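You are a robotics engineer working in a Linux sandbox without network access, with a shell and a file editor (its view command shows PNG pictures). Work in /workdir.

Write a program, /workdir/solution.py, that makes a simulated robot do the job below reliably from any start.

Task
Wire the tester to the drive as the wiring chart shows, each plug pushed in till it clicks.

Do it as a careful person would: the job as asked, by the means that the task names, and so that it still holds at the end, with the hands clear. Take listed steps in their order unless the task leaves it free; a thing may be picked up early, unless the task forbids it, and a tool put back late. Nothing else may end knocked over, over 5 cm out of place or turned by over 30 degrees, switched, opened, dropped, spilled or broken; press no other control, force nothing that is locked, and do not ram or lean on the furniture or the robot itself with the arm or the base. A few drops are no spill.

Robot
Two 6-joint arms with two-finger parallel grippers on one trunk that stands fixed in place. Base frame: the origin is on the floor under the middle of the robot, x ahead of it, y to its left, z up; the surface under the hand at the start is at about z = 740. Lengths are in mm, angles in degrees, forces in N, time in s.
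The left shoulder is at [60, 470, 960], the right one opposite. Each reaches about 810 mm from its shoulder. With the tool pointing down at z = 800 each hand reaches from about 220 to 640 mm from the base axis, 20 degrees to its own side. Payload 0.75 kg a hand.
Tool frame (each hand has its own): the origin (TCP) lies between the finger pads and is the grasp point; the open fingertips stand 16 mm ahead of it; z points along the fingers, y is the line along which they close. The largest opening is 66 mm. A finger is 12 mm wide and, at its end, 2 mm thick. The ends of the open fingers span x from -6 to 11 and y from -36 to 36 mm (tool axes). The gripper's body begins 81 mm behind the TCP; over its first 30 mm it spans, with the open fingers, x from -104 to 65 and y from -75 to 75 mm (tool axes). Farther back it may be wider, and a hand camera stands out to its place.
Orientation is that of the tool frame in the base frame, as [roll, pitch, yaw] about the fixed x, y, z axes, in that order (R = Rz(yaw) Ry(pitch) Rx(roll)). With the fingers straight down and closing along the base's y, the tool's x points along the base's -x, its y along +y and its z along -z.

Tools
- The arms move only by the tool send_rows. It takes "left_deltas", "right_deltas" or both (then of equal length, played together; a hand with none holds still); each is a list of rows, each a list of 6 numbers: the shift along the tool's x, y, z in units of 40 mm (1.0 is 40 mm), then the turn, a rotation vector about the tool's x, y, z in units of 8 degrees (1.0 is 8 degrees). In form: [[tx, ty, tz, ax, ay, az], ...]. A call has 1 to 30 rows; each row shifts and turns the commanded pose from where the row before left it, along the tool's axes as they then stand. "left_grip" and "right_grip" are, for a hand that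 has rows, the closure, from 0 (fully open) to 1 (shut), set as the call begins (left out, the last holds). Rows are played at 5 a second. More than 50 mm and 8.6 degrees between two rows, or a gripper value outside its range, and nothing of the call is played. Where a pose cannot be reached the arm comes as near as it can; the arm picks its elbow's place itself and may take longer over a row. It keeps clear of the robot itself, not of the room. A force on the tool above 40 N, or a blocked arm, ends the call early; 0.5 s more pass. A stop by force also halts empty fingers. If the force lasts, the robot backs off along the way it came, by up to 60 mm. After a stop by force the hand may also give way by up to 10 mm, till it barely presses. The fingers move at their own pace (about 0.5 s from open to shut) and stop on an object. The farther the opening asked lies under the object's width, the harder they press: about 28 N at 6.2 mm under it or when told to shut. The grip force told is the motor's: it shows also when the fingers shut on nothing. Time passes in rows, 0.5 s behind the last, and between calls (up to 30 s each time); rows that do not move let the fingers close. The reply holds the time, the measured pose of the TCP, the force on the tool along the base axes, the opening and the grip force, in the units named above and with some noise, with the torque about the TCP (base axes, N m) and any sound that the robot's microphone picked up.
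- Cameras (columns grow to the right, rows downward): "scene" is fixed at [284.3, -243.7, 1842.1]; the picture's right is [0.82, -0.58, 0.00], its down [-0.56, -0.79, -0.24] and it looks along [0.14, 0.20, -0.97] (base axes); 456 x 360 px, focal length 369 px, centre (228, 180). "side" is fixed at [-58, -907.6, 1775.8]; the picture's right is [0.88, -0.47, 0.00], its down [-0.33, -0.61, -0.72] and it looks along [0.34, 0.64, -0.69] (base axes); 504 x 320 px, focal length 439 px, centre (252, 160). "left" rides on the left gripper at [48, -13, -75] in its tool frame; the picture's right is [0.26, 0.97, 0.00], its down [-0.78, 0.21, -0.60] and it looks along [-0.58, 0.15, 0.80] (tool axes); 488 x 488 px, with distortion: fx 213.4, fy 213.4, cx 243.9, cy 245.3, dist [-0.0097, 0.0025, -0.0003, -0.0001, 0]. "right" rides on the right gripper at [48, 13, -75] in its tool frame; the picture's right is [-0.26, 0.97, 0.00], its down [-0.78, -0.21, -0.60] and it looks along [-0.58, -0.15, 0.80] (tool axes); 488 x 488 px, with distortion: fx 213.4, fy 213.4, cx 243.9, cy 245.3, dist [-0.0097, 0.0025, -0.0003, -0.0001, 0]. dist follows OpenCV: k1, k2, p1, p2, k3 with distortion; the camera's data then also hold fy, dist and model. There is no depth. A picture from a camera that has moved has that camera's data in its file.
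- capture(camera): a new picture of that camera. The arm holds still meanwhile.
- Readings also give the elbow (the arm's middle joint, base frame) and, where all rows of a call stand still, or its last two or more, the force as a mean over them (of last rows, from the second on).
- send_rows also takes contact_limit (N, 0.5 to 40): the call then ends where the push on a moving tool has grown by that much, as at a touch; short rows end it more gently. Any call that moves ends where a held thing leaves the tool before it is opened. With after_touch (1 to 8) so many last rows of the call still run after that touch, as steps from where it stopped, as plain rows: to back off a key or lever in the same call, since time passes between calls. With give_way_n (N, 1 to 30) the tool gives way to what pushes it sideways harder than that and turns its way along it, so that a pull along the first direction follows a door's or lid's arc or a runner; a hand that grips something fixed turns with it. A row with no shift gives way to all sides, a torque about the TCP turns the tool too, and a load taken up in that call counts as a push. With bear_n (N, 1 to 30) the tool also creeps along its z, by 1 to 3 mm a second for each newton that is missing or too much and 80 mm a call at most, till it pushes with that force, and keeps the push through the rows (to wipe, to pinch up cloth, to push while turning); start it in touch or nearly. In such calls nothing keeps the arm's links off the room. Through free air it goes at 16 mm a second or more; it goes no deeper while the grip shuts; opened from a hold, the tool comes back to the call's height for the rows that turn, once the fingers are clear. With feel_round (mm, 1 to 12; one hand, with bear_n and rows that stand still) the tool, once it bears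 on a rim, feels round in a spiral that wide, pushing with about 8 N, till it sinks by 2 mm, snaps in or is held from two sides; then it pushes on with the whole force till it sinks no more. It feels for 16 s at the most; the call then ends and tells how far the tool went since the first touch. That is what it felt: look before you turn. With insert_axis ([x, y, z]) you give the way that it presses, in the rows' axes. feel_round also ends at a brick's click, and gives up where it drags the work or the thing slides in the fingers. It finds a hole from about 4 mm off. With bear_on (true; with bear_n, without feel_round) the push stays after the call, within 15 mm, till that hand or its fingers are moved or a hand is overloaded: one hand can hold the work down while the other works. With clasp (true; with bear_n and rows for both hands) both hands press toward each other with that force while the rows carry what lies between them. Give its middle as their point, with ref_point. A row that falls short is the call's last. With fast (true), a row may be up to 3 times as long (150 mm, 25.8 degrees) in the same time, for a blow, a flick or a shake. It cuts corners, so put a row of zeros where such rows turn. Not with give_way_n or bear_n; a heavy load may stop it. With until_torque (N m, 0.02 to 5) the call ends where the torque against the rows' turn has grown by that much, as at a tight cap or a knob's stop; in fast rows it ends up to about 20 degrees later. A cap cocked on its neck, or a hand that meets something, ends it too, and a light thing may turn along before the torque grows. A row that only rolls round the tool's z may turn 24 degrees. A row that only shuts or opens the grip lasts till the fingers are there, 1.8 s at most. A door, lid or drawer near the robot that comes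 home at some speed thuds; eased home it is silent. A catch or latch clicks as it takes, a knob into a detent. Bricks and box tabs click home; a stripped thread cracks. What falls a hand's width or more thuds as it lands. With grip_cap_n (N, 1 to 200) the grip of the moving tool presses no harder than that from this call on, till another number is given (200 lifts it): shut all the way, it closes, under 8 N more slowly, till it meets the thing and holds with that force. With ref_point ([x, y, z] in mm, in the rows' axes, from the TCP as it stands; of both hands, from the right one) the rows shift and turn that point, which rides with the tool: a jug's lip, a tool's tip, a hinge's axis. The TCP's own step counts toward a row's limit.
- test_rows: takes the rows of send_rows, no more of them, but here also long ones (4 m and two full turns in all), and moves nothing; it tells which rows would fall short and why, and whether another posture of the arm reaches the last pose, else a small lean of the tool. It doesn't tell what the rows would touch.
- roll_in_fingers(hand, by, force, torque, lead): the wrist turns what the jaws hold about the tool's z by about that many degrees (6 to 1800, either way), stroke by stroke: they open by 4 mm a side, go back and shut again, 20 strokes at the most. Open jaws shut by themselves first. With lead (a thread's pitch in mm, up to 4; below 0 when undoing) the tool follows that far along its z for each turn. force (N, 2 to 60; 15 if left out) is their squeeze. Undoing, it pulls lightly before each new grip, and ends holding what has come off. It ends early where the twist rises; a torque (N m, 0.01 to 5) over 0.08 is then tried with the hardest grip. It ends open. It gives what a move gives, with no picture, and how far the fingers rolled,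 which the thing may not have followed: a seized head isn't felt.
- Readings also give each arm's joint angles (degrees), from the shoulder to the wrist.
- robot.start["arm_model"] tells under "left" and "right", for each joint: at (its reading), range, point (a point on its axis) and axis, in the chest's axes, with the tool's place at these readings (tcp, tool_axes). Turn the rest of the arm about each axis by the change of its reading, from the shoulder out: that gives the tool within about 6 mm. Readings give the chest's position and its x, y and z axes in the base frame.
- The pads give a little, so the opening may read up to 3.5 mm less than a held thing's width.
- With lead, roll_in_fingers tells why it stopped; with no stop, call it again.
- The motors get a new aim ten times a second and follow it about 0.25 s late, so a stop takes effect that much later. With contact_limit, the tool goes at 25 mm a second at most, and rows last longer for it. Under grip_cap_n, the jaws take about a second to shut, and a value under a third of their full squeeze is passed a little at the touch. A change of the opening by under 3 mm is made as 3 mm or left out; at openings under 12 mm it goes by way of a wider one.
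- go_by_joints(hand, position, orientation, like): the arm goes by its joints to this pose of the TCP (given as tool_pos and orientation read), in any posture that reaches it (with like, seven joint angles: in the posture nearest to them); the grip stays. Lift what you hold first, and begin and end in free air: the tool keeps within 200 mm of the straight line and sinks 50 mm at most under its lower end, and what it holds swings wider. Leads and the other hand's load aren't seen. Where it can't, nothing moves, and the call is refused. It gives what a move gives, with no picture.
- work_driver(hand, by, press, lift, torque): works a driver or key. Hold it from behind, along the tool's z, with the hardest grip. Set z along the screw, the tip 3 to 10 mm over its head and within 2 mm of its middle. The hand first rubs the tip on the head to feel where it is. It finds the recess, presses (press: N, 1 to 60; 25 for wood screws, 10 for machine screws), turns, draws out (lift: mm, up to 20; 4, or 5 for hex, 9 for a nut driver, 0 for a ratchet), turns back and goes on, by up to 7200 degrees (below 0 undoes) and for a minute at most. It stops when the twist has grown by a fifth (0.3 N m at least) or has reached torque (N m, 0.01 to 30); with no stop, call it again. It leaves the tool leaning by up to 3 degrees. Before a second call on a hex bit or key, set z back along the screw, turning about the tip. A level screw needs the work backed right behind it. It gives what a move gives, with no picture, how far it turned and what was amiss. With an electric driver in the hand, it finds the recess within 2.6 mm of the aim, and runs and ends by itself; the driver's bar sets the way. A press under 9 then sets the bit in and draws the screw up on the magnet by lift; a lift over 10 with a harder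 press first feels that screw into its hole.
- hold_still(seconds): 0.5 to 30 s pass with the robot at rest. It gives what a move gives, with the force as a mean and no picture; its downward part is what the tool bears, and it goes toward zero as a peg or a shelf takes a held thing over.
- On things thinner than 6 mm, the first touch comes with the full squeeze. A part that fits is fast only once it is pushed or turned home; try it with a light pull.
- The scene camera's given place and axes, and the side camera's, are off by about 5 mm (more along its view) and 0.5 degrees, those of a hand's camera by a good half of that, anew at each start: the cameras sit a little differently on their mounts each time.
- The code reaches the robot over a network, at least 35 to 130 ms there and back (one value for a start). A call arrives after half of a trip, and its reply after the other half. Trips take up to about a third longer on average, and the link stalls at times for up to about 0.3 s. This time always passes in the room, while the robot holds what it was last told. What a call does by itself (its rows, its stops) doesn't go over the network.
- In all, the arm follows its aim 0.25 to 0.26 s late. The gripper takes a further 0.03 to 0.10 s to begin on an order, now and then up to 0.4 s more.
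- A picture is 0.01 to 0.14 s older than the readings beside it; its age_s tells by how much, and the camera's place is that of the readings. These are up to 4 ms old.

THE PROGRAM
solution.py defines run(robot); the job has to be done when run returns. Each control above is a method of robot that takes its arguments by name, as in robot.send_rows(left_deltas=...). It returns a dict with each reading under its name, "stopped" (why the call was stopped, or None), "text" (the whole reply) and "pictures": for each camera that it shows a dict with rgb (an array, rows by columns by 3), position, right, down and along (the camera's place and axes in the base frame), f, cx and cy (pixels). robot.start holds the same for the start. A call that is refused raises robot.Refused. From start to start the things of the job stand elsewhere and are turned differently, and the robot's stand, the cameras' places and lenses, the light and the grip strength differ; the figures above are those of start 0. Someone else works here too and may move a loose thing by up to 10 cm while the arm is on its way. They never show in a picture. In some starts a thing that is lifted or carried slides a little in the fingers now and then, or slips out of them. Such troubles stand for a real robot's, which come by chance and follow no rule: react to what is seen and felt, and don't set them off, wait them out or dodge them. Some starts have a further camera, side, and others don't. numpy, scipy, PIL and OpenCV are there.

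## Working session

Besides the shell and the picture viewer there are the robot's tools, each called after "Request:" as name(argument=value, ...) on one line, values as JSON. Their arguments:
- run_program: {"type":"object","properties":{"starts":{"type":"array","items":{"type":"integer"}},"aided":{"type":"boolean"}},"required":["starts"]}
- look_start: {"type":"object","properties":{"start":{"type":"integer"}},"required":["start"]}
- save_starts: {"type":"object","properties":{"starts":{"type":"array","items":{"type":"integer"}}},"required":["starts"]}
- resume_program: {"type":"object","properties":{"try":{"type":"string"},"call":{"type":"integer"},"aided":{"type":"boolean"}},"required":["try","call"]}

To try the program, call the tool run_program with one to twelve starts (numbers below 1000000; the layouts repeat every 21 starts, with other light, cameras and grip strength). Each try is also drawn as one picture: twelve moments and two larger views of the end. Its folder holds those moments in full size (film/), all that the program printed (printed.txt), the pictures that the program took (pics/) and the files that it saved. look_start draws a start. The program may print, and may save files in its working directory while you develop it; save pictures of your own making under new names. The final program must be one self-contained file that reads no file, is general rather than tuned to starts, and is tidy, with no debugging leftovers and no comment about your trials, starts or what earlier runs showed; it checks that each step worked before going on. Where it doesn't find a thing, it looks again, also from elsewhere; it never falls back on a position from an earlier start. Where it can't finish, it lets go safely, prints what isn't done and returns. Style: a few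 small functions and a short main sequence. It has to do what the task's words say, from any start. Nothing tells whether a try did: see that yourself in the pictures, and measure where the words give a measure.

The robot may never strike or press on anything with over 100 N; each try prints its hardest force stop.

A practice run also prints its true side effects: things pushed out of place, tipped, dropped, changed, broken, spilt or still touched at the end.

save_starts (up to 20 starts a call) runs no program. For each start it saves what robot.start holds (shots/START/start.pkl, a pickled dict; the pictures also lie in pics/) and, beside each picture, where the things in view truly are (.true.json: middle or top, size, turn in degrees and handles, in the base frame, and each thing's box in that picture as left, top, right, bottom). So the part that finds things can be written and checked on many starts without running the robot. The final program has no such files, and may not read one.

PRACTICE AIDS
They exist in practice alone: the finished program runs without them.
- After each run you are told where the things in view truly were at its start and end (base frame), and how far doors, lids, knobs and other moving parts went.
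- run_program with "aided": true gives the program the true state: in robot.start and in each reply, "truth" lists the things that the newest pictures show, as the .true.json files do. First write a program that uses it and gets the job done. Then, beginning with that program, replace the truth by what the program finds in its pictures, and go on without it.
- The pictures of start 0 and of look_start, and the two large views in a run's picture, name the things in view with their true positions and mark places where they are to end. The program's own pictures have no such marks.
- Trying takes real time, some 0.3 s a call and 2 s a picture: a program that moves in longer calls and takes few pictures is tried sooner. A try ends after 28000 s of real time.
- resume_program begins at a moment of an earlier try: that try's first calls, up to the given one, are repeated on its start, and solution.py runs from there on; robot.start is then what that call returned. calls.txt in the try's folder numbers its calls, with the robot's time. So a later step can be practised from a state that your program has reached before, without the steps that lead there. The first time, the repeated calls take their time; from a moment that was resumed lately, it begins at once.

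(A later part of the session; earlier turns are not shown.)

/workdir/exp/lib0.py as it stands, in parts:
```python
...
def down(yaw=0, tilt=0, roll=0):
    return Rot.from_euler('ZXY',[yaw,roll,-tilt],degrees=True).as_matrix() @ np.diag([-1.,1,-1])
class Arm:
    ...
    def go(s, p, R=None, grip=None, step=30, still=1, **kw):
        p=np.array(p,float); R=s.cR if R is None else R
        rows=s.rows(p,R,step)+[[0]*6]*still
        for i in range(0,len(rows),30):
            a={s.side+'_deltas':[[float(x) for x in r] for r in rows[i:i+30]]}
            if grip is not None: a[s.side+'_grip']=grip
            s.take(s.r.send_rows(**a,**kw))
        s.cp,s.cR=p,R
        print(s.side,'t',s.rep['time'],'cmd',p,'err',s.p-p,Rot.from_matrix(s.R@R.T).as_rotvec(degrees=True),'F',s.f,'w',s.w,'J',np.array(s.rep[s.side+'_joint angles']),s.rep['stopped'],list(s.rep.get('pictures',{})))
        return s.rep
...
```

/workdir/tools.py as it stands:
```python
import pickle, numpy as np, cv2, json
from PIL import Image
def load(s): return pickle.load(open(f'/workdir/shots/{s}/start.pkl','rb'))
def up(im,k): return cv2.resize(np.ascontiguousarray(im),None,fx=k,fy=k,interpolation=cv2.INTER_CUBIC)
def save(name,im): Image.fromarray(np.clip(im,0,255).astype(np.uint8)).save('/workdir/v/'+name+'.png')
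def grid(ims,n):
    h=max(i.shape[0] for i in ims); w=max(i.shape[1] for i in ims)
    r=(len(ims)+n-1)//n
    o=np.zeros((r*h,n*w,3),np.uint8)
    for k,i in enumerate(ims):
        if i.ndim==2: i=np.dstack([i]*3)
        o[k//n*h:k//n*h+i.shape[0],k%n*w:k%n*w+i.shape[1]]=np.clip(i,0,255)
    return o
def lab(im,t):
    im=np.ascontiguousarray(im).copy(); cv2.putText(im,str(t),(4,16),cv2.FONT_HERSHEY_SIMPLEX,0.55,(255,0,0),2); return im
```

View /workdir/v/a.png

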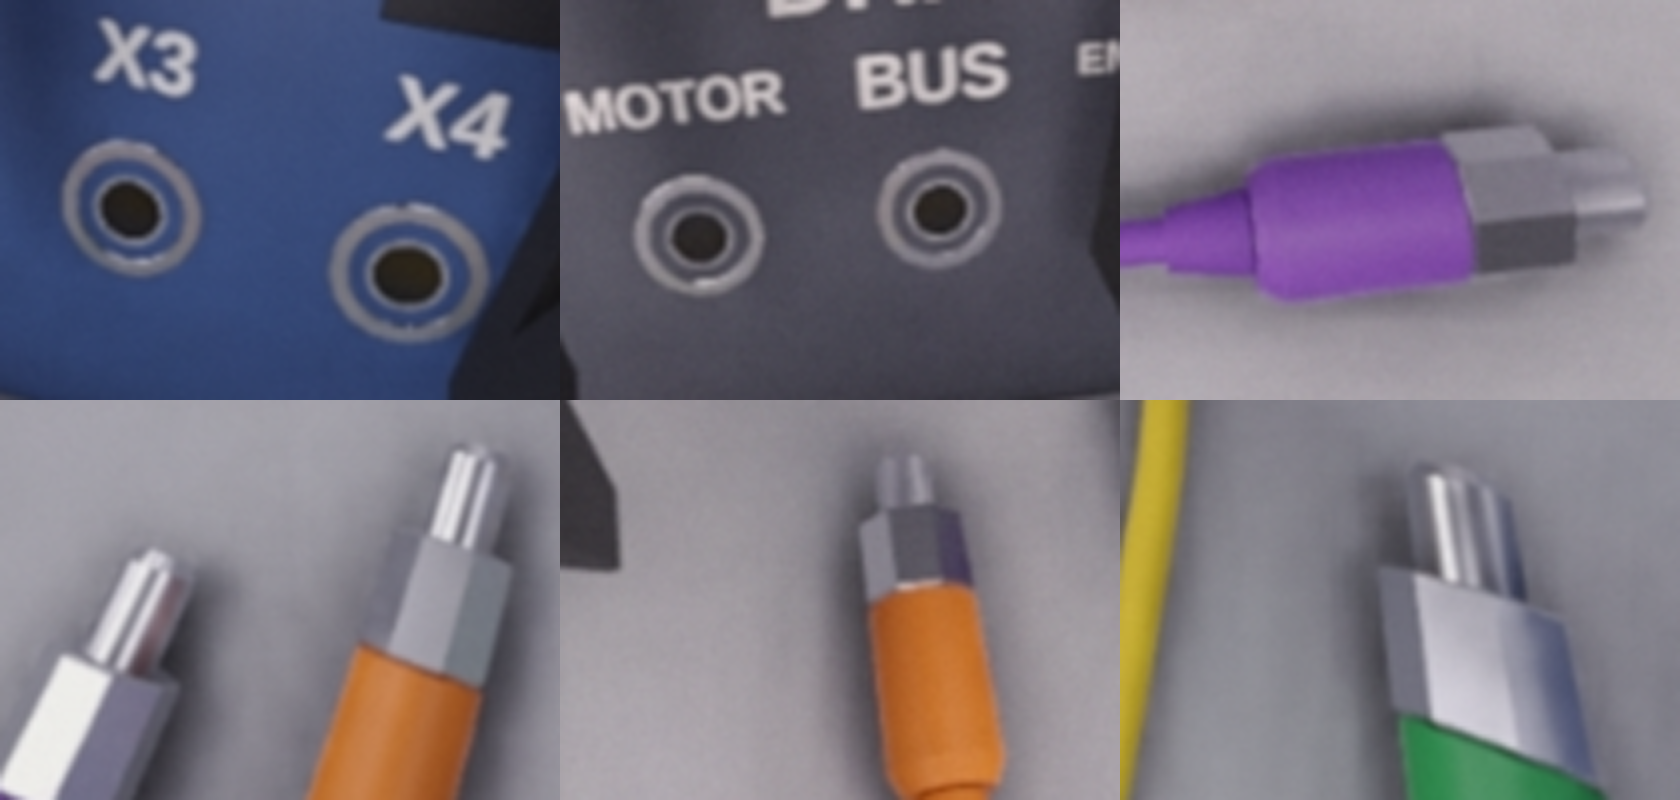

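```bash
cd /workdir; cat > exp/e2.py <<'E'
def run(robot):
    L,R=Arm(robot,'left'),Arm(robot,'right')
    rng=np.random.default_rng(1); log=[]
    def go(A,p,Rm,snap=True,**k):
        A.go(p,Rm,still=2,**k)
        e=dict(side=A.side,cp=A.cp.copy(),cR=A.cR.copy(),rep={k:v for k,v in A.rep.items() if k!='pictures'})
        if snap: e['pic']=dict(robot.capture(camera=A.side)['pictures'][A.side])
        log.append(e)
    for A,y,sg in ((L,100,1),(R,-200,-1)):
        go(A,[380,y,920],down(0,20))
        for k in range(14):
            go(A,np.array([430,y,870])+rng.uniform(-1,1,3)*[60,90,50],down(rng.uniform(-20,20),rng.uniform(5,40),rng.uniform(-8,8)))
        c=np.array([490,y,810.])
        go(A,c,down(0,25))
        for d in ([15,0,0],[-15,0,0],[0,15,0],[0,-15,0],[0,0,15],[0,0,-15]):
            go(A,c+d,down(0,25),snap=False); go(A,c,down(0,25))
        for d in ([5,0,0],[-5,0,0],[0,5,0],[0,-5,0],[0,0,5],[0,0,-5]):
            go(A,c,down(d[0],25+d[1],d[2]),snap=False); go(A,c,down(0,25))
        for k in range(25):
            go(A,c+rng.normal(0,5,3),down(rng.normal(0,1.5),25+rng.normal(0,1.5),rng.normal(0,1.5)),snap=False)
        for yaw in (20,40,60,80,100):
            go(A,[420-yaw,y+sg*yaw*1.3,880],down(sg*yaw,25))
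        for k in range(6):
            go(A,np.array([350,y+sg*170,840])+rng.uniform(-1,1,3)*[120,80,30],down(sg*rng.uniform(70,100),rng.uniform(15,30),0))
        go(A,[300,sg*400,950],down(0,0),snap=False)
    pickle.dump(dict(log=log,start=robot.start),open('log.pkl','wb'))
E
cat exp/lib0.py exp/e2.py | sed 's/^        print(s.side/        0 and print(s.side/' > solution.py
```

```text
(no output)
```

Request:
run_program(starts=[0,5], aided=true)

```text
start 0: the program ran to its end; ended at 219 s after 232 calls; force stops 0; side effects: none; picture: runs/004_start0/film.png
truly, at the start (base frame, mm): black lead middle [236.0, 20.0, 743.0]; black plug middle [239.0, 327.0, 747.0], turned -180.0 degrees; black plug middle [233.0, -288.0, 747.0], turned -180.0 degrees; purple lead middle [357.0, -129.0, 743.0]; purple plug middle [363.0, 178.0, 747.0], turned 179.0 degrees; purple plug middle [350.0, -437.0, 747.0], turned -2.0 degrees; orange lead middle [398.0, -107.0, 743.0]; orange plug middle [398.0, 200.0, 747.0], turned -180.0 degrees; orange plug middle [398.0, -415.0, 747.0], turned 0.0 degrees; yellow lead middle [451.0, -27.0, 743.0]; yellow plug middle [461.0, 280.0, 747.0], turned 179.0 degrees; yellow plug middle [441.0, -334.0, 747.0], turned -2.0 degrees; green lead middle [480.0, -100.0, 743.0]; green plug middle [490.0, 207.0, 747.0], turned 179.0 degrees; green plug middle [470.0, -408.0, 747.0], turned -2.0 degrees
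truly, at the end (base frame, mm): black lead middle [236.0, 20.0, 743.0]; black plug middle [239.0, 327.0, 747.0], turned -180.0 degrees; black plug middle [233.0, -288.0, 747.0], turned -180.0 degrees; purple lead middle [357.0, -129.0, 743.0]; purple plug middle [363.0, 178.0, 747.0], turned 179.0 degrees; purple plug middle [350.0, -437.0, 747.0], turned -2.0 degrees; orange lead middle [398.0, -107.0, 743.0]; orange plug middle [398.0, 200.0, 747.0], turned -180.0 degrees; orange plug middle [398.0, -415.0, 747.0], turned 0.0 degrees; yellow lead middle [451.0, -27.0, 743.0]; yellow plug middle [461.0, 280.0, 747.0], turned 179.0 degrees; yellow plug middle [441.0, -334.0, 747.0], turned -2.0 degrees; green lead middle [480.0, -100.0, 743.0]; green plug middle [490.0, 207.0, 747.0], turned 179.0 degrees; green plug middle [470.0, -408.0, 747.0], turned -2.0 degrees

start 5: the program ran to its end; ended at 228 s after 232 calls; force stops 0; side effects: none; picture: runs/004_start5/film.png
truly, at the start (base frame, mm): black lead middle [298.0, -12.0, 743.0]; black plug middle [281.0, 295.0, 747.0], turned -176.0 degrees; black plug middle [316.0, -319.0, 747.0], turned -176.0 degrees; purple lead middle [371.0, -59.0, 744.0]; purple plug middle [413.0, 238.0, 747.0], turned -168.0 degrees; purple plug middle [347.0, -362.0, 747.0], turned -1.0 degrees; orange lead middle [369.0, -187.0, 743.0]; orange plug middle [385.0, 113.0, 748.0], turned 171.0 degrees; orange plug middle [360.0, -491.0, 747.0], turned -3.0 degrees; yellow lead middle [396.0, -36.0, 744.0]; yellow plug middle [363.0, 267.0, 747.0], turned -176.0 degrees; yellow plug middle [423.0, -341.0, 747.0], turned 6.0 degrees; green lead middle [522.0, -114.0, 743.0]; green plug middle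 [533.0, 194.0, 747.0], turned 178.0 degrees; green plug middle [511.0, -421.0, 747.0], turned -3.0 degrees
truly, at the end (base frame, mm): black lead middle [298.0, -12.0, 743.0]; black plug middle [281.0, 295.0, 747.0], turned -176.0 degrees; black plug middle [316.0, -319.0, 747.0], turned -176.0 degrees; purple lead middle [371.0, -59.0, 744.0]; purple plug middle [413.0, 238.0, 747.0], turned -168.0 degrees; purple plug middle [347.0, -362.0, 747.0], turned -1.0 degrees; orange lead middle [369.0, -187.0, 743.0]; orange plug middle [385.0, 113.0, 748.0], turned 171.0 degrees; orange plug middle [360.0, -491.0, 747.0], turned -3.0 degrees; yellow lead middle [396.0, -36.0, 744.0]; yellow plug middle [363.0, 267.0, 747.0], turned -176.0 degrees; yellow plug middle [423.0, -341.0, 747.0], turned 6.0 degrees; green lead middle [522.0, -114.0, 743.0]; green plug middle [533.0, 194.0, 747.0], turned 178.0 degrees; green plug middle [511.0, -421.0, 747.0], turned -3.0 degrees
```

```bash
cd /workdir; cat > exp/kin.py <<'E'
import numpy as np
from scipy.spatial.transform import Rotation as Rot
def rpy(v): return Rot.from_euler('xyz', v, degrees=True).as_matrix()
IDX=[0,1,3,4,5,6]
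class Kin:
    def __init__(s,start,side):
        m=start['arm_model'][side]; s.at=np.array(m['at'])[IDX]; s.pt=np.array(m['point'])[IDX]+start['chest position']; s.ax=np.array(m['axis'])[IDX]
        s.ax/=np.linalg.norm(s.ax,axis=1)[:,None]
        s.tcp=np.array(m['tcp'])+start['chest position']; s.R=Rot.from_matrix(np.array(m['tool_axes']).T).as_matrix()
    def fk(s,q,jac=False):
        R=np.eye(3); t=np.zeros(3); A=[];P=[]
        for i in range(6):
            A.append(R@s.ax[i]); P.append(R@s.pt[i]+t)
            Ri=Rot.from_rotvec(s.ax[i]*(q[i]-s.at[i]),degrees=True).as_matrix()
            t=t+R@(s.pt[i]-Ri@s.pt[i]); R=R@Ri
        p=R@s.tcp+t
        if jac: return p,R@s.R,np.array([np.r_[np.cross(a,p-x)*np.pi/180,a] for a,x in zip(A,P)]).T
        return p,R@s.R
    def ik(s,p,R,q):
        q=np.array(q,float)
        for _ in range(10):
            a,B,J=s.fk(q,True); q+=np.linalg.solve(J,np.r_[p-a,Rot.from_matrix(R@B.T).as_rotvec(degrees=True)])
        return q
E
cat > exp/an1.py <<'E'
import sys,pickle; sys.path.insert(0,'/workdir/exp')
from kin import *
np.set_printoptions(precision=2,suppress=True,linewidth=200)
import matplotlib
E
python3 - <<'E'
import sys,pickle; sys.path.insert(0,'/workdir/exp')
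from kin import *
np.set_printoptions(precision=2,suppress=True,linewidth=200)
for run in ('004_start0','004_start5'):
  D=pickle.load(open(f'/workdir/runs/{run}/log.pkl','rb'))
  for side in ('left','right'):
    K=Kin(D['start'],side); prev=None; rows=[]
    for e in D['log']:
        if e['side']!=side: continue
        r=e['rep']; q=np.array(r[side+'_joint angles'])[IDX]; p=np.array(r[side+'_tool_pos']); R=rpy(r[side+'_orientation'])
        fkerr=K.fk(q)[0]-p
        qr=K.ik(p,R,q); qc=K.ik(e['cp'],e['cR'],q)
        J=K.fk(qr,True)[2]
        tau=J[:3].T@np.array(r[side+'_ft_force'])*180/np.pi/1000+J[3:].T@np.array(r[side+'_ft_torque'])
        if prev is not None: rows.append(np.r_[qr-prev,qc-qr,tau,fkerr])
        prev=qr
    rows=np.array(rows); print(run,side,'fk err max',np.abs(rows[:,18:]).max(0))
    for j in range(6):
        mv,er,tau=rows[:,j],rows[:,6+j],rows[:,12+j]
        up,dn,st=mv>0.15,mv<-0.15,abs(mv)<=0.15
        k=np.polyfit(er,tau,1)
        print(j,'up %.2f+-%.2f dn %.2f+-%.2f stuck n=%d [%.2f %.2f]'%(er[up].mean(),er[up].std(),er[dn].mean(),er[dn].std(),st.sum(),er[st].min() if st.any() else 0,er[st].max() if st.any() else 0),'tau fit',k,'res %.3f'%np.std(tau-np.polyval(k,er)))
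    if run=='004_start0' and side=='left': print(rows[40:64,:12])
E
```

```text
004_start0 left fk err max [0.5  0.74 0.65]
0 up 0.21+-0.12 dn -0.35+-0.12 stuck n=17 [-0.50 0.25] tau fit [-0.99 -0.02] res 0.642
1 up 0.30+-0.18 dn -1.06+-0.35 stuck n=20 [-1.39 0.58] tau fit [-0.47  0.3 ] res 0.768
2 up 0.54+-0.30 dn -0.24+-0.28 stuck n=6 [0.05 0.78] tau fit [-4.16  0.83] res 1.323
3 up -0.20+-0.25 dn -0.44+-0.30 stuck n=1 [-0.71 -0.71] tau fit [0.05 0.07] res 0.252
4 up -0.08+-0.21 dn -0.35+-0.23 stuck n=3 [-0.43 -0.04] tau fit [1.18 0.16] res 1.631
5 up 0.44+-0.27 dn -0.19+-0.27 stuck n=6 [-0.48 0.91] tau fit [-0.14  0.02] res 0.072
[[-0.01  0.37 -2.54  0.43  2.18 -0.62 -0.32  0.32 -0.16 -0.2  -0.2  -0.35]
 [ 0.18 -0.78  4.29 -0.03 -4.94  0.08  0.38 -1.34  0.82 -0.71 -0.69  0.91]
 [-0.28  0.29 -3.42  0.2   2.39  1.92 -0.22  0.45 -0.47 -0.52  0.14  0.83]
 [ 0.01 -0.4   3.89 -0.7  -1.84 -0.6  -0.17 -1.38  0.71 -0.44 -0.63 -0.21]
 [-0.27  0.35 -3.    1.01 -0.15 -1.51 -0.4   0.07  0.25 -0.34 -0.43  0.04]
 [-0.03  1.16 -0.42 -2.88  2.19 -1.78  0.23  0.19  0.03 -0.85  0.16  0.31]
 [ 0.54 -0.   -0.86  4.5   0.7   0.17  0.21 -0.96  0.15 -0.51 -0.33  0.66]
 [-0.39 -0.03 -1.46  0.72  0.95 -0.27 -0.37 -0.06  0.1  -0.41 -0.4   0.18]
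 [ 0.48  0.03  4.32 -5.97 -4.56  4.84  0.44 -1.39  1.01 -0.9  -0.67  0.95]
 [-0.01  0.01 -1.34  2.05  2.45 -1.04 -0.24 -0.8  -0.13 -0.39 -0.13 -0.18]
 [-0.34 -0.39  0.7   2.85 -0.83 -3.   -0.49 -1.35  0.53  0.23 -0.22 -0.78]
 [-0.04  1.06 -4.93 -0.48  3.   -2.63 -0.17  0.34 -0.29 -0.59 -0.14 -0.13]
 [ 1.17  0.03  0.26 -4.13  2.41  6.86  0.3   0.1   0.15 -0.12  0.15  0.26]
 [-0.7   0.    1.73  2.91 -3.64 -1.98 -0.24 -0.83  0.29 -0.26 -0.08 -0.19]
 [-0.01  0.   -3.25  2.81  4.12 -3.72 -0.14  0.18 -0.05 -0.24 -0.35 -0.19]
 [ 0.01 -0.17  5.49 -9.07 -6.71  7.08  0.1  -1.45  0.75 -0.84 -0.21  0.53]
 [ 0.02 -0.62  0.17  6.64  0.31 -4.86 -0.03 -1.53  0.57 -0.31 -0.18 -0.09]
 [-1.21  2.11 -4.63  2.21  4.83 -2.12 -0.29  0.2  -0.07 -0.42 -0.19  0.03]
 [ 1.21 -1.67  5.68 -7.85 -5.92 11.41  0.06 -1.35  0.58 -0.34 -0.37  0.37]
 [ 0.02 -0.48  0.13  2.1  -1.09 -5.76 -0.22 -1.35  0.15 -0.26 -0.47 -0.16]
 [-0.44 -0.08 -1.86  4.51  3.97 -3.46 -0.39 -0.54  0.01 -0.39 -0.3  -0.02]
 [ 0.28  0.08 -0.02 -1.24 -0.36  1.44  0.22 -1.11  0.78 -0.51 -0.54  0.38]
 [-1.   -0.02 -0.33  2.67 -1.21 -3.1  -0.27 -0.49 -0.38 -0.16  0.04 -0.15]
 [ 0.77  0.4  -1.44 -3.04  1.59  3.63  0.24  0.27 -0.12 -0.55 -0.14  0.67]]
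004_start0 right fk err max [0.67 0.6  0.78]
0 up 0.21+-0.16 dn -0.37+-0.14 stuck n=13 [-0.35 0.29] tau fit [-0.95 -0.02] res 0.490
1 up 0.31+-0.13 dn -0.79+-0.44 stuck n=22 [-1.01 0.51] tau fit [-0.77  0.2 ] res 0.757
2 up 0.49+-0.28 dn -0.27+-0.20 stuck n=7 [-0.36 0.50] tau fit [-4.11  0.65] res 1.011
3 up -0.76+-0.29 dn -0.97+-0.41 stuck n=3 [-0.92 -0.52] tau fit [0.02 0.03] res 0.223
4 up 0.08+-0.17 dn -0.10+-0.28 stuck n=1 [-0.40 -0.40] tau fit [ 0.68 -0.08] res 1.190
5 up 0.70+-0.37 dn 0.17+-0.38 stuck n=1 [1.15 1.15] tau fit [-0.1   0.04] res 0.083
004_start5 left fk err max [0.63 0.89 0.76]
0 up 0.22+-0.12 dn -0.27+-0.16 stuck n=19 [-0.48 0.43] tau fit [-0.83  0.03] res 0.726
1 up 0.60+-0.19 dn -0.70+-0.34 stuck n=22 [-1.36 0.87] tau fit [-0.13  0.49] res 0.844
2 up 0.29+-0.34 dn -0.54+-0.37 stuck n=6 [0.10 0.89] tau fit [-4.15 -0.28] res 1.764
3 up -0.38+-0.27 dn -0.53+-0.32 stuck n=7 [-0.94 -0.23] tau fit [-0.18 -0.04] res 0.270
4 up 0.23+-0.29 dn -0.08+-0.29 stuck n=3 [0.07 0.24] tau fit [-0.19 -0.08] res 1.947
5 up 0.25+-0.26 dn -0.03+-0.30 stuck n=6 [-0.16 0.28] tau fit [-0.07  0.  ] res 0.072
004_start5 right fk err max [0.61 0.72 0.77]
0 up 0.19+-0.11 dn -0.25+-0.11 stuck n=10 [-0.43 0.26] tau fit [-0.87 -0.01] res 0.508
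1 up 0.14+-0.15 dn -0.94+-0.38 stuck n=25 [-1.53 0.25] tau fit [-0.51  0.3 ] res 0.814
2 up 0.73+-0.32 dn -0.22+-0.24 stuck n=6 [-0.22 0.68] tau fit [-4.04  1.28] res 1.182
3 up -0.03+-0.27 dn -0.29+-0.30 stuck n=1 [0.24 0.24] tau fit [0.06 0.01] res 0.266
4 up -0.26+-0.26 dn -0.50+-0.21 stuck n=3 [-0.74 -0.36] tau fit [0.72 0.24] res 1.388
5 up 0.47+-0.30 dn -0.22+-0.33 stuck n=2 [-0.53 0.30] tau fit [-0.12  0.01] res 0.081
```

```bash
cd /workdir; cat > exp/ba.py <<'E'
import sys,pickle,cv2; sys.path.insert(0,'/workdir/exp')
from kin import *
from scipy.optimize import least_squares
from scipy.sparse import lil_matrix, coo_matrix
from scipy.sparse.linalg import spsolve
import scipy.sparse as sp
np.set_printoptions(precision=2,suppress=True,linewidth=200)
run=sys.argv[1]
D=pickle.load(open(f'/workdir/runs/{run}/log.pkl','rb'))
E=[e for e in D['log'] if 'pic' in e]
sift=cv2.SIFT_create(contrastThreshold=0.015,enable_precise_upscale=True)
masks={}
for side in ('left','right'):
    mx=np.percentile([e['pic']['rgb'].max(2) for e in E if e['side']==side],90,axis=0)
    masks[side]=(cv2.dilate((mx<90).astype(np.uint8),np.ones((13,13)))==0).astype(np.uint8)
for e in E:
    p=e['pic']; g=cv2.cvtColor(p['rgb'],cv2.COLOR_RGB2GRAY)
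    kp,de=sift.detectAndCompute(g,masks[e['side']])
    Km=np.array([[p['f'],0,p['cx']-.5],[0,p['fy'],p['cy']-.5],[0,0,1]])
    e['uv']=cv2.undistortPoints(np.array([k.pt for k in kp])[:,None],Km,p['dist'])[:,0]; e['de']=de
    e['C']=np.array(p['position'],float); e['Rc']=Rot.from_matrix(np.array([p['right'],p['down'],p['along']]).T).as_matrix()
par={}
def find(a):
    while par.setdefault(a,a)!=a: par[a]=par[par[a]]; a=par[a]
    return a
bf=cv2.BFMatcher()
for i in range(len(E)):
    for j in range(i):
        m=[a for a,b in bf.knnMatch(E[i]['de'],E[j]['de'],k=2) if a.distance<0.65*b.distance]
        if len(m)<15: continue
        a=E[i]['uv'][[x.queryIdx for x in m]]; b=E[j]['uv'][[x.trainIdx for x in m]]
        Em,inl=cv2.findEssentialMat(a,b,np.eye(3),cv2.RANSAC,0.999,0.8/213)
        if inl is None or inl.sum()<15: continue
        for x,ok in zip(m,inl[:,0]):
            if ok: par[find((i,x.queryIdx))]=find((j,x.trainIdx))
tr={}
for k in list(par): tr.setdefault(find(k),[]).append(k)
tr=[t for t in tr.values() if len(t)>=4 and len({a for a,b in t})==len(t)]
print('tracks',len(tr))
# inverse-depth points anchored at fixed origins
ci=np.array([a for t in tr for a,b in t]); pi=np.array([k for k,t in enumerate(tr) for _ in t]); uv=np.array([E[a]['uv'][b] for t in tr for a,b in t])
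C0=np.array([e['C'] for e in E]); R0=np.array([e['Rc'] for e in E])
an=np.array([t[0][0] for t in tr]); P=np.array([np.r_[E[t[0][0]]['uv'][t[0][1]],0.3] for t in tr])
n=len(E); X=np.zeros((n,6))
def res(X,P):
    Rc=Rot.from_rotvec(X[:,3:],degrees=True).as_matrix()@R0; C=C0+X[:,:3]
    d=np.einsum('nij,nj->ni',R0[an],np.c_[P[:,:2],np.ones(len(P))])
    v=d[pi]+(C0[an][pi]-C[ci])*P[pi,2:]/100
    c=np.einsum('nji,nj->ni',Rc[ci],v)
    return (c[:,:2]/np.maximum(c[:,2:],1e-3)-uv)*213
m=len(ci)
for it in range(70):
    r=res(X,P); nr=np.linalg.norm(r,axis=1); s=max(0.4,12*0.88**it); w=1/np.sqrt(1+(nr/s)**2)/0.4
    rows=[];cols=[];vals=[]
    for k in range(6):
        d=X.copy(); d[:,k]+=1e-4; g=(res(d,P)-r)/1e-4*w[:,None]
        rows.append(np.arange(2*m)); cols.append(np.repeat(ci*6+k,2)); vals.append(g.ravel())
    for k in range(3):
        d=P.copy(); d[:,k]+=1e-6; g=(res(X,d)-r)/1e-6*w[:,None]
        rows.append(np.arange(2*m)); cols.append(np.repeat(6*n+pi*3+k,2)); vals.append(g.ravel())
    J=coo_matrix((np.concatenate(vals),(np.concatenate(rows),np.concatenate(cols))),shape=(2*m,6*n+3*len(P))).tocsr()
    pr=np.r_[np.tile([1/25]*3+[1/25]*3,n),np.zeros(3*len(P))]
    H=(J.T@J).tocsc(); H=H+sp.diags(pr+1e-5*H.diagonal()*(np.arange(H.shape[0])>=6*n)+1e-6)
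    dx=spsolve(H.tocsc(),-(J.T@(r*w[:,None]).ravel())-pr*np.r_[X.ravel(),P.ravel()])
    X+=dx[:6*n].reshape(n,6); P+=dx[6*n:].reshape(-1,3); P[:,2]=np.clip(P[:,2],0,2)
print('median res',np.median(nr),'frac<1',(nr<1).mean())
Hi=np.linalg.inv((H[:6*n,:6*n]-H[:6*n,6*n:]@spsolve(H[6*n:,6*n:].tocsc(),H[6*n:,:6*n].tocsc())).toarray())
out=[]
for k,e in enumerate(E):
    side=e['side']; r=e['rep']; p=np.array(r[side+'_tool_pos']); R=rpy(r[side+'_orientation'])
    dR=Rot.from_rotvec(X[k,3:],degrees=True).as_matrix()
    ptrue=e['C']+X[k,:3]+dR@(p-e['C'])
    q=np.array(r[side+'_joint angles'])[IDX]
    cnt=((ci==k)&(nr<1)).sum()
    out.append(dict(side=side,p=p,R=R,pt=ptrue,Rt=dR@R,q=q,cnt=cnt,C=e['C']+X[k,:3],Rc=dR@e['Rc'],pic=e['pic']))
    if len(sys.argv)>2: print(k,side[0],cnt,p.round(0),'dTCP',(ptrue-p).round(1),'drot',X[k,3:].round(1),'tool',(R.T@X[k,3:]).round(1),q.round(0))
pickle.dump(out,open(f'/workdir/runs/{run}/ba.pkl','wb'))
E
time python3 exp/ba.py 004_start0 v
```

```text
tracks 1836
median res 0.1576046940419375 frac<1 0.9016097240473062
0 l 308 [383. 100. 924.] dTCP [ 0.2  1.2 -1.9] drot [0.2 1.8 2.8] tool [-1.1  1.8 -2.6] [ 56.  22.  89. -19.  59.  64.]
1 l 54 [432. 177. 841.] dTCP [-1.7  2.5 -1.4] drot [-0.   1.6  3. ] tool [-1.3  1.5 -2.8] [ 44.  27.  96. -18.  48.  72.]
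2 l 408 [468.  86. 875.] dTCP [ 2.2  4.6 -2.4] drot [0.1 1.6 3.1] tool [-1.2  1.6 -2.9] [ 49.  31.  87. -26.  38.  47.]
3 l 174 [406. 149. 844.] dTCP [-1.5  0.8 -1. ] drot [-0.1  1.8  2.8] tool [-0.3  1.7 -2.8] [45. 27. 94. -7. 51. 47.]
4 l 364 [393.  58. 895.] dTCP [ 1.6  2.1 -2.6] drot [0.2 1.7 2.9] tool [-0.9  2.1 -2.4] [ 59.  33.  76. -24.  64.  58.]
5 l 172 [482. 140. 875.] dTCP [-1.6  2.7 -1.2] drot [-0.3  1.8  2.6] tool [ 0.1  2.1 -2.4] [ 42.  38.  69. -13.  68.  38.]
6 l 264 [431.  31. 882.] dTCP [ 2.5  2.7 -2.2] drot [0.1 1.9 2.8] tool [-1.5  2.1 -2.1] [ 59.  48.  53. -27.  77.  74.]
7 l 308 [373. 103. 860.] dTCP [ 2.   3.2 -2.5] drot [0.3 1.3 3.4] tool [-1.4  1.7 -2.9] [ 58.  24. 102. -33.  42.  62.]
8 l 319 [436.  55. 904.] dTCP [ 1.3  3.  -1.9] drot [0.1 1.9 2.7] tool [-1.   2.1 -2.3] [ 55.  38.  66. -23.  68.  61.]
9 l 106 [385. 155. 884.] dTCP [-2.1  0.6 -1.3] drot [0.  1.8 2.9] tool [-0.9  2.  -2.5] [ 50.  24.  92. -14.  64.  66.]
10 l 181 [393.  28. 906.] dTCP [ 3.7  3.3 -2.7] drot [0.2 1.7 3.1] tool [-2.3  1.6 -2.1] [ 65.  38.  69. -37.  70.  92.]
11 l 225 [401.   7. 889.] dTCP [ 4.5  3.9 -2.7] drot [0.2 1.6 3. ] tool [-2.2  1.4 -2.3] [ 64.  40.  69. -37.  62.  90.]
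12 l 108 [395. 123. 894.] dTCP [-1.1  0.4 -0.8] drot [-0.1  1.9  2.7] tool [-1.   1.8 -2.5] [ 50.  27.  84. -10.  66.  72.]
13 l 444 [473.  85. 879.] dTCP [ 1.6  4.5 -2.6] drot [0.  1.6 3. ] tool [-0.9  1.9 -2.7] [ 50.  34.  80. -26.  47.  44.]
14 l 282 [467. 167. 879.] dTCP [ 0.3  5.  -2.1] drot [-0.1  1.5  3.2] tool [-1.4  1.2 -3. ] [ 41.  21. 103. -25.  29.  52.]
15 l 344 [489. 102. 811.] dTCP [ 1.4  5.1 -2.2] drot [0.  1.6 3.1] tool [-1.3  1.6 -2.8] [ 47.  42.  78. -26.  45.  63.]
16 l 300 [489. 102. 800.] dTCP [ 1.5  5.  -2.1] drot [0.  1.6 3.2] tool [-1.3  1.7 -2.9] [ 47.  44.  77. -26.  46.  63.]
17 l 319 [486.  98. 812.] dTCP [ 1.7  5.  -2.2] drot [0.  1.6 3.2] tool [-1.4  1.6 -2.9] [ 47.  42.  78. -26.  45.  63.]
18 l 347 [490. 103. 811.] dTCP [ 1.2  5.  -2. ] drot [0.  1.6 3.2] tool [-1.3  1.6 -2.9] [ 47.  42.  78. -26.  45.  63.]
19 l 328 [487.  98. 800.] dTCP [ 1.6  5.  -2. ] drot [0.1 1.6 3.2] tool [-1.3  1.7 -2.8] [ 47.  44.  77. -26.  46.  63.]
20 l 318 [488.  96. 813.] dTCP [ 1.5  5.  -2.1] drot [0.  1.6 3.1] tool [-1.3  1.6 -2.8] [ 47.  42.  77. -25.  46.  62.]
21 l 288 [486.  99. 798.] dTCP [ 1.7  4.9 -2. ] drot [0.  1.6 3.2] tool [-1.3  1.6 -2.9] [ 47.  44.  77. -25.  46.  63.]
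22 l 308 [487.  99. 800.] dTCP [ 1.6  4.8 -2.2] drot [0.  1.6 3.2] tool [-1.3  1.7 -2.9] [ 47.  44.  77. -26.  46.  63.]
23 l 294 [488. 103. 803.] dTCP [ 1.3  4.9 -2.1] drot [0.  1.6 3.2] tool [-1.3  1.6 -2.9] [ 47.  43.  78. -25.  45.  62.]
24 l 310 [486.  98. 806.] dTCP [ 1.5  4.8 -2.3] drot [0.  1.6 3.2] tool [-1.3  1.6 -2.8] [ 47.  43.  78. -25.  46.  63.]
25 l 287 [490. 101. 802.] dTCP [ 1.8  5.  -1.4] drot [0.  1.6 3.1] tool [-1.3  1.7 -2.8] [ 47.  44.  76. -25.  46.  62.]
26 l 323 [486.  98. 800.] dTCP [ 1.4  4.9 -2.3] drot [0.  1.6 3.2] tool [-1.3  1.7 -2.8] [ 47.  44.  77. -26.  46.  63.]
27 l 316 [490. 102. 811.] dTCP [ 1.6  5.1 -2. ] drot [0.  1.6 3.1] tool [-1.3  1.6 -2.8] [ 47.  42.  78. -25.  45.  63.]
28 l 109 [402. 126. 875.] dTCP [-0.4  2.7 -1.6] drot [0.2 1.7 3.2] tool [-2.   1.5 -2.6] [ 55.  28.  90. -28.  59.  89.]
29 l 45 [382. 152. 875.] dTCP [-1.1  1.4 -0.6] drot [0.2 1.8 3.3] tool [-2.5  1.4 -2.4] [ 55.  27.  91. -27.  67. 107.]
30 l 68 [359. 174. 875.] dTCP [-1.8  0.6  0.4] drot [0.1 1.9 3.2] tool [-2.9  0.9 -2.2] [ 55.  27.  92. -24.  74. 124.]
31 l 125 [339. 201. 876.] dTCP [-3.   0.6 -0. ] drot [0.  1.9 3.2] tool [-3.   0.3 -2.1] [ 53.  25.  95. -18.  79. 139.]
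32 l 76 [320. 226. 876.] dTCP [-4.1  0.2  1.5] drot [-0.1  1.9  3.1] tool [-3.  -0.2 -2. ] [ 50.  23.  99. -12.  81. 154.]
33 l 83 [435. 335. 816.] dTCP [-5.5  3.  -0.3] drot [-0.4  1.6  3.4] tool [-2.5  0.7 -2.8] [ 29.  26. 106. -24.  54. 118.]
34 l 115 [256. 283. 826.] dTCP [-6.  -1.1 -0.5] drot [0.3 1.5 3.5] tool [-2.6  0.  -2.8] [ 54.  11. 129. -17.  54. 144.]
35 l 106 [255. 305. 849.] dTCP [-8.1 -5.1  0.2] drot [0.1 1.6 3.3] tool [-2.4  0.  -2.8] [ 48.   4. 132. -13.  56. 144.]
36 l 112 [331. 297. 822.] dTCP [-5.6  2.6 -0. ] drot [-0.1  1.7  3.4] tool [-2.5  0.3 -2.8] [ 40.  16. 120. -16.  53. 133.]
37 l 96 [251. 225. 838.] dTCP [-4.7 -1.5  0.4] drot [0.4 1.6 3.3] tool [-3.  -0.2 -2.2] [ 62.  21. 112. -16.  71. 155.]
38 l 110 [302. 194. 854.] dTCP [-3.6 -0.7  0.9] drot [0.2 1.9 3.2] tool [-2.7  0.4 -2.5] [ 56.  20. 106. -14.  66. 135.]
39 r 264 [ 379. -198.  924.] dTCP [1.5 4.7 4.5] drot [-2.6 -3.8  7.8] tool [-0.2 -3.7 -8.3] [ 47.   8. 109. -18.  50.  58.]
40 r 117 [ 483. -152.  854.] dTCP [1.7 8.4 4.2] drot [-2.8 -3.5  7.7] tool [-0.5 -4.5 -7.7] [ 43.  36.  78. -19.  59.  66.]
41 r 339 [ 473. -211.  821.] dTCP [-1.1 10.9  3.8] drot [-2.9 -2.9  8.8] tool [-0.5 -2.8 -9.3] [ 38.  27. 106. -29.  28.  43.]
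42 r 279 [ 384. -207.  827.] dTCP [-0.8 10.4  3.3] drot [-2.1 -2.4  9.2] tool [-1.8 -3.4 -8.9] [ 50.  20. 117. -42.  36.  76.]
43 r 323 [ 462. -147.  911.] dTCP [-1.3 10.   6. ] drot [-3.1 -3.7  7.7] tool [-0.5 -3.9 -8.2] [ 47.  24.  91. -30.  49.  55.]
44 r 149 [ 371. -275.  915.] dTCP [ 0.1 10.1  3.8] drot [-3.1 -2.8  8.8] tool [-2.7 -2.7 -8.9] [ 45.  -5. 134. -52.  31.  79.]
45 r 132 [ 457. -277.  837.] dTCP [ 2.3 10.3  4. ] drot [-2.9 -2.6  8.9] tool [-1.3 -2.7 -9.2] [ 32.  19. 114. -29.  31.  64.]
46 r 282 [ 428. -217.  869.] dTCP [0.1 3.6 2.6] drot [-3.1 -3.8  8.1] tool [ 1.1 -1.8 -9.2] [ 35.  15. 111.  -1.  33.  18.]
47 r 258 [ 380. -222.  873.] dTCP [3.2 3.3 3.2] drot [-2.4 -3.5  8.3] tool [ 0.8 -3.5 -8.6] [ 42.  13. 112. -13.  46.  45.]
48 r 58 [ 481. -172.  878.] dTCP [3.2 5.  3.4] drot [-2.8 -3.5  6.9] tool [ 1.  -4.7 -6.7] [38. 37. 70. -8. 73. 57.]
49 r 81 [ 388. -113.  814.] dTCP [-0.2  3.5  1.2] drot [-1.8 -3.9  8.1] tool [ 0.5 -3.8 -8.3] [49. 34. 89. -5. 52. 58.]
50 r 133 [ 375. -273.  826.] dTCP [-0.6  9.6  2.6] drot [-2.  -2.2  9.5] tool [-2.5 -1.6 -9.5] [ 40.  11. 131. -42.  23.  87.]
51 r 243 [ 397. -237.  903.] dTCP [ 3.6 -0.6  1.9] drot [-3.  -3.8  7.6] tool [ 2.3 -2.5 -8.4] [ 34.  10. 109.   2.  51.  24.]
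52 r 86 [ 465. -254.  883.] dTCP [4.6 4.8 4. ] drot [-3.2 -3.2  7.8] tool [ 0.6 -3.8 -8.2] [ 32.  20.  98. -11.  52.  50.]
53 r 178 [ 434. -202.  877.] dTCP [ 0.4 12.2  5.2] drot [-2.8 -2.7  8.5] tool [-2.5 -3.7 -8.2] [ 48.  20. 106. -41.  47.  84.]
54 r 360 [ 486. -198.  812.] dTCP [-0.8 11.6  3.9] drot [-2.8 -3.   8.7] tool [-1.  -2.9 -9.1] [ 38.  31.  98. -28.  34.  60.]
55 r 328 [ 490. -201.  804.] dTCP [-0.4 11.8  3.9] drot [-2.8 -2.9  8.7] tool [-1.  -2.9 -9.1] [ 38.  33.  98. -27.  34.  59.]
56 r 375 [ 485. -197.  812.] dTCP [-0.7 11.6  3.9] drot [-2.8 -3.   8.7] tool [-1.  -2.9 -9.1] [ 38.  31.  99. -28.  33.  60.]
57 r 366 [ 487. -196.  803.] dTCP [-0.8 11.8  3.9] drot [-2.8 -2.9  8.7] tool [-1.  -2.9 -9.1] [ 38.  33.  98. -28.  33.  60.]
58 r 361 [ 488. -201.  809.] dTCP [-0.6 11.9  3.9] drot [-2.8 -2.9  8.7] tool [-1.  -2.9 -9.1] [ 38.  32.  98. -28.  33.  59.]
59 r 360 [ 490. -199.  813.] dTCP [-0.6 12.   3.9] drot [-2.9 -3.   8.7] tool [-1.  -2.9 -9.1] [ 38.  32.  98. -27.  34.  59.]
60 r 315 [ 488. -201.  800.] dTCP [-0.4 12.   3.8] drot [-2.8 -2.9  8.7] tool [-1.  -2.9 -9.1] [ 38.  33.  98. -28.  33.  59.]
61 r 319 [ 487. -202.  803.] dTCP [-0.3 11.8  4. ] drot [-2.8 -2.9  8.7] tool [-1.  -2.9 -9.1] [ 38.  32.  98. -28.  33.  59.]
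62 r 325 [ 489. -195.  808.] dTCP [-1.  11.7  3.9] drot [-2.8 -3.   8.7] tool [-1.  -2.9 -9.1] [ 38.  32.  98. -27.  33.  59.]
63 r 372 [ 485. -198.  805.] dTCP [-0.7 11.8  3.7] drot [-2.8 -2.9  8.7] tool [-1.1 -2.9 -9.1] [ 38.  32.  98. -28.  33.  60.]
64 r 337 [ 490. -199.  805.] dTCP [-0.4 11.7  4. ] drot [-2.9 -2.9  8.7] tool [-0.9 -2.9 -9.1] [ 38.  33.  98. -27.  33.  59.]
65 r 336 [ 489. -201.  811.] dTCP [-0.4 11.6  3.8] drot [-2.9 -3.   8.7] tool [-1.  -2.9 -9.1] [ 38.  32.  98. -27.  33.  59.]
66 r 345 [ 487. -197.  804.] dTCP [-0.4 11.5  3.8] drot [-2.8 -2.9  8.7] tool [-1.  -3.  -9.1] [ 38.  33.  98. -28.  34.  59.]
67 r 125 [ 402. -225.  875.] dTCP [3.  9.1 4.7] drot [-2.5 -2.9  8.6] tool [-2.3 -3.6 -8.3] [ 46.  15. 111. -31.  48.  86.]
68 r 14 [ 381. -251.  876.] dTCP [ 2.9 -7.1 11.6] drot [ 2.6 -2.4 11.8] tool [-8.1 -0.2 -9.3] [ 47.  15. 111. -30.  56. 104.]
69 r 27 [ 359. -273.  877.] dTCP [8.9 7.7 4.2] drot [-2.1 -2.5  8.4] tool [-4.5 -3.1 -7.2] [ 46.  14. 112. -26.  64. 119.]
70 r 12 [ 339. -300.  878.] dTCP [10.6  1.8  3.3] drot [-0.5 -2.8  8.6] tool [-6.  -1.1 -6.7] [ 44.  13. 114. -22.  69. 133.]
71 r 8 [ 321. -325.  878.] dTCP [14.5 -1.3  1.7] drot [-0.2 -2.4  8.5] tool [-5.7  0.2 -6.7] [ 40.  12. 116. -16.  73. 146.]
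72 r 2 [ 236. -418.  856.] dTCP [-59.8  -2.   39.2] drot [-25.7  23.6 -38. ] tool [ 40.9 -17.8  26. ] [ 36. -13. 150. -24.  51. 125.]
73 r 0 [ 292. -331.  832.] dTCP [0. 0. 0.] drot [0. 0. 0.] tool [0. 0. 0.] [ 44.   8. 132. -23.  52. 133.]
74 r 7 [ 308. -331.  831.] dTCP [12.4  1.6  0.8] drot [ 0.1 -2.3  9.1] tool [-5.6  0.1 -7.5] [ 41.  13. 125. -20.  59. 144.]
75 r 0 [ 440. -327.  835.] dTCP [0. 0. 0.] drot [0. 0. 0.] tool [0. 0. 0.] [ 30.  27.  99. -22.  64. 126.]
76 r 0 [ 438. -422.  829.] dTCP [0. 0. 0.] drot [0. 0. 0.] tool [0. 0. 0.] [ 18.  22. 109. -24.  57. 118.]
77 r 7 [ 373. -366.  832.] dTCP [15.6  0.8 -1.3] drot [-0.5 -1.4  9.1] tool [-4.3 -0.6 -8.2] [ 28.  17. 117. -20.  57. 131.]
real	1m18.301s
user	1m30.737s
sys	0m1.812s
```

```bash
cd /workdir; python3 exp/ba.py 004_start5; cat > exp/fit1.py <<'E'
import sys,pickle; sys.path.insert(0,'/workdir/exp')
from kin import *
from scipy.optimize import least_squares
np.set_printoptions(precision=2,suppress=True,linewidth=200)
for run in sys.argv[1:]:
    D=pickle.load(open(f'/workdir/runs/{run}/log.pkl','rb')); B=[b for b in pickle.load(open(f'/workdir/runs/{run}/ba.pkl','rb')) if b['cnt']>=40]
    K={s:Kin(D['start'],s) for s in ('left','right')}
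    for b in B:
        b['q']=K[b['side']].ik(b['p'],b['R'],b['q']); 
        k=K[b['side']]; J=k.fk(b['q'],True)[2]; b['J']=J
        # gravity-like lever: hand mass 100 mm behind the TCP
        c=-100*b['R'][:,2]; b['g']=-(J[2]*180/np.pi+np.cross(J[3:].T,c)[:,2])/500
    def model(x,use):
        out=[]
        for b in B:
            o=7+(b['side']=='right')*24; y=x[o:o+24]*use
            p,R=K[b['side']].fk(b['q']+y[:6]+y[12:18]*b['g']+y[18:24]*(b['q']-[45,25,100,-20,50,80])/50)
            p=p+R@y[6:9]; R=R@Rot.from_rotvec(y[9:12],degrees=True).as_matrix()
            G=Rot.from_rotvec(x[3:6],degrees=True).as_matrix(); c=np.array([450,0,850])
            cam=R@b['R'].T@(b['pic']['position']-b['p'])+p
            pt=G@(b['C']-c)*(1+x[6]/100)+c+x[:3]; Rt=G@b['Rt']
            out.append(np.r_[pt-cam,Rot.from_matrix(Rt@R.T).as_rotvec(degrees=True)])
        return np.array(out)
    for name,use in (('joints',[1]*6+[0]*18),('joints+toolrot',[1]*6+[0]*3+[1]*3+[0]*12),('joints+tool',[1]*12+[0]*12),('joints+tool+grav',[1]*18+[0]*6),('joints+tool+gain',[1]*12+[0]*6+[1]*6),('all',[1]*24)):
        use=np.array(use)
        s=least_squares(lambda x:np.r_[(model(x,use)/([0.4]*3+[0.1]*3)).ravel(),x/10],np.zeros(55),loss='soft_l1',max_nfev=12)
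        r=model(s.x,use); print(run,name,'rms',np.sqrt((r**2).mean(0)),'gauge',s.x[:7])
        if name in('joints+tool','joints+tool+grav'): print(s.x[7:].reshape(2,24)[:,:18])
E
time python3 exp/fit1.py 004_start0 004_start5
```

```text
tracks 1587
median res 0.16561319435820882 frac<1 0.897114457384467
004_start0 joints rms [0.69 0.98 0.76 0.08 0.13 0.11] gauge [-0.34  0.85 -0.06 -0.35  0.18 -0.79 -0.11]
004_start0 joints+toolrot rms [0.42 0.65 0.44 0.04 0.04 0.04] gauge [-0.98  5.59 -0.88  0.05  0.14 -0.55 -0.39]
004_start0 joints+tool rms [0.63 0.64 0.49 0.26 0.12 0.15] gauge [-0.31  0.53 -0.17  0.06 -0.24 -0.91 -0.08]
[[-0.77  0.34 -0.56  1.45  1.03  0.12 -0.46 -0.51  0.19 -0.42  0.1  -0.12  0.    0.   -0.    0.    0.    0.  ]
 [ 1.77 -0.32  0.51 -3.54 -1.06 -1.87  0.06 -0.03 -0.26  0.21 -1.07 -1.87  0.    0.    0.    0.    0.    0.  ]]
004_start0 joints+tool+grav rms [0.57 0.63 0.49 0.17 0.11 0.13] gauge [-0.27  0.53 -0.18  0.02 -0.21 -0.91 -0.11]
[[-0.78  0.56 -0.38  1.45  1.1   0.11 -0.34 -0.53  0.15 -0.36  0.13 -0.11  0.   -0.15 -0.49  0.02 -0.17 -0.  ]
 [ 1.78 -0.29  0.45 -3.61 -1.15 -1.8   0.07 -0.03 -0.29  0.13 -0.99 -1.79  0.   -0.05  0.15 -0.09  0.03  0.  ]]
004_start0 joints+tool+gain rms [0.49 0.61 0.48 0.22 0.13 0.25] gauge [-0.16  0.38 -0.18 -0.09 -0.25 -0.97 -0.02]
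004_start0 all rms [0.46 0.6  0.44 0.19 0.12 0.23] gauge [-0.17  0.37 -0.22  0.01 -0.18 -0.94  0.  ]
004_start5 joints rms [0.73 1.03 0.68 0.16 0.23 0.12] gauge [ 1.13  2.27 -3.4  -0.64  0.23 -0.3   0.29]
004_start5 joints+toolrot rms [0.66 0.9  0.63 0.07 0.07 0.11] gauge [ 1.21  3.18 -3.85 -0.6   0.23  0.01  0.39]
004_start5 joints+tool rms [0.6  0.59 0.58 0.06 0.08 0.1 ] gauge [-1.73  3.72 -1.79 -0.78  0.18  0.08  0.27]
[[-0.3  -0.1   0.94  0.17 -0.36  0.42  0.82  1.86 -0.54 -0.27 -0.4  -0.42  0.    0.   -0.    0.    0.   -0.  ]
 [ 0.06  0.3  -0.56  1.26  0.39  0.98  0.41 -1.15 -3.16 -0.41  0.13  0.97  0.    0.    0.    0.    0.    0.  ]]
004_start5 joints+tool+grav rms [0.61 0.59 0.64 0.06 0.09 0.11] gauge [ 0.3   0.58 -0.53 -0.72 -0.03 -0.15  0.33]
[[-0.22  0.35  0.24  0.02  0.01  0.33  0.07  0.59 -0.11 -0.19 -0.37 -0.33 -0.   -0.21  0.   -0.13 -0.04 -0.  ]
 [-0.31 -0.54 -0.14  1.23  0.49  0.9   0.95 -0.78 -1.   -0.47  0.08  0.89  0.    0.24 -0.11  0.14  0.27 -0.  ]]
004_start5 joints+tool+gain rms [0.56 0.55 0.59 0.06 0.08 0.05] gauge [-1.55  3.65 -2.22 -0.77  0.23  0.1   0.24]
004_start5 all rms [0.54 0.51 0.52 0.06 0.1  0.06] gauge [-0.35  1.36 -1.29 -0.79  0.12 -0.08  0.38]
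real	1m2.973s
user	1m15.186s
sys	0m0.132s
```

```bash
cd /workdir; python3 - <<'E'
import sys; sys.path.insert(0,'exp')
from kin import *
from tools import *
np.set_printoptions(precision=2,suppress=True,linewidth=200)
ims=[]
for s in range(8):
    d=load(s)
    for side in ('left','right'):
        p=d['pictures'][side]; R=rpy(d[side+'_orientation']); 
        Rc=np.array([p['right'],p['down'],p['along']]).T
        if s<4: print(s,side,R.T@(p['position']-d[side+'_tool_pos']),Rot.from_matrix(R.T@Rc).as_euler('xyz',degrees=True),p['f'],p['fy'],p['cx'],p['cy'],p['dist'])
        if side=='left':
            a=up(p['rgb'][165:225,140:200],4); b=up(p['rgb'][200:260,290:350],4)
            ims+= [lab(a,s),b]
save('a',grid(ims,4))
E
```

```text
0 left [ 48.77 -12.79 -74.82] [-36.69   0.04  75.13] 213.4 213.4 243.9 245.3 [-0.01  0.   -0.   -0.    0.  ]
0 right [ 47.86  12.77 -74.45] [-36.68   0.05 104.8 ] 213.4 213.4 243.9 245.3 [-0.01  0.   -0.   -0.    0.  ]
1 left [ 48.52 -11.9  -74.95] [-36.64   0.12  75.28] 213.4 213.4 243.9 245.3 [-0.01  0.   -0.   -0.    0.  ]
1 right [ 48.25  12.69 -74.22] [-36.62   0.05 104.89] 213.4 213.4 243.9 245.3 [-0.01  0.   -0.   -0.    0.  ]
2 left [ 46.95 -12.87 -74.73] [-36.58  -0.01  75.26] 213.4 213.4 243.9 245.3 [-0.01  0.   -0.   -0.    0.  ]
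2 right [ 48.19  12.58 -73.97] [-36.63  -0.03 104.88] 213.4 213.4 243.9 245.3 [-0.01  0.   -0.   -0.    0.  ]
3 left [ 47.87 -13.81 -75.02] [-36.64   0.01  75.06] 213.4 213.4 243.9 245.3 [-0.01  0.   -0.   -0.    0.  ]
3 right [ 48.32  13.13 -74.44] [-36.64   0.01 104.76] 213.4 213.4 243.9 245.3 [-0.01  0.   -0.   -0.    0.  ]
```

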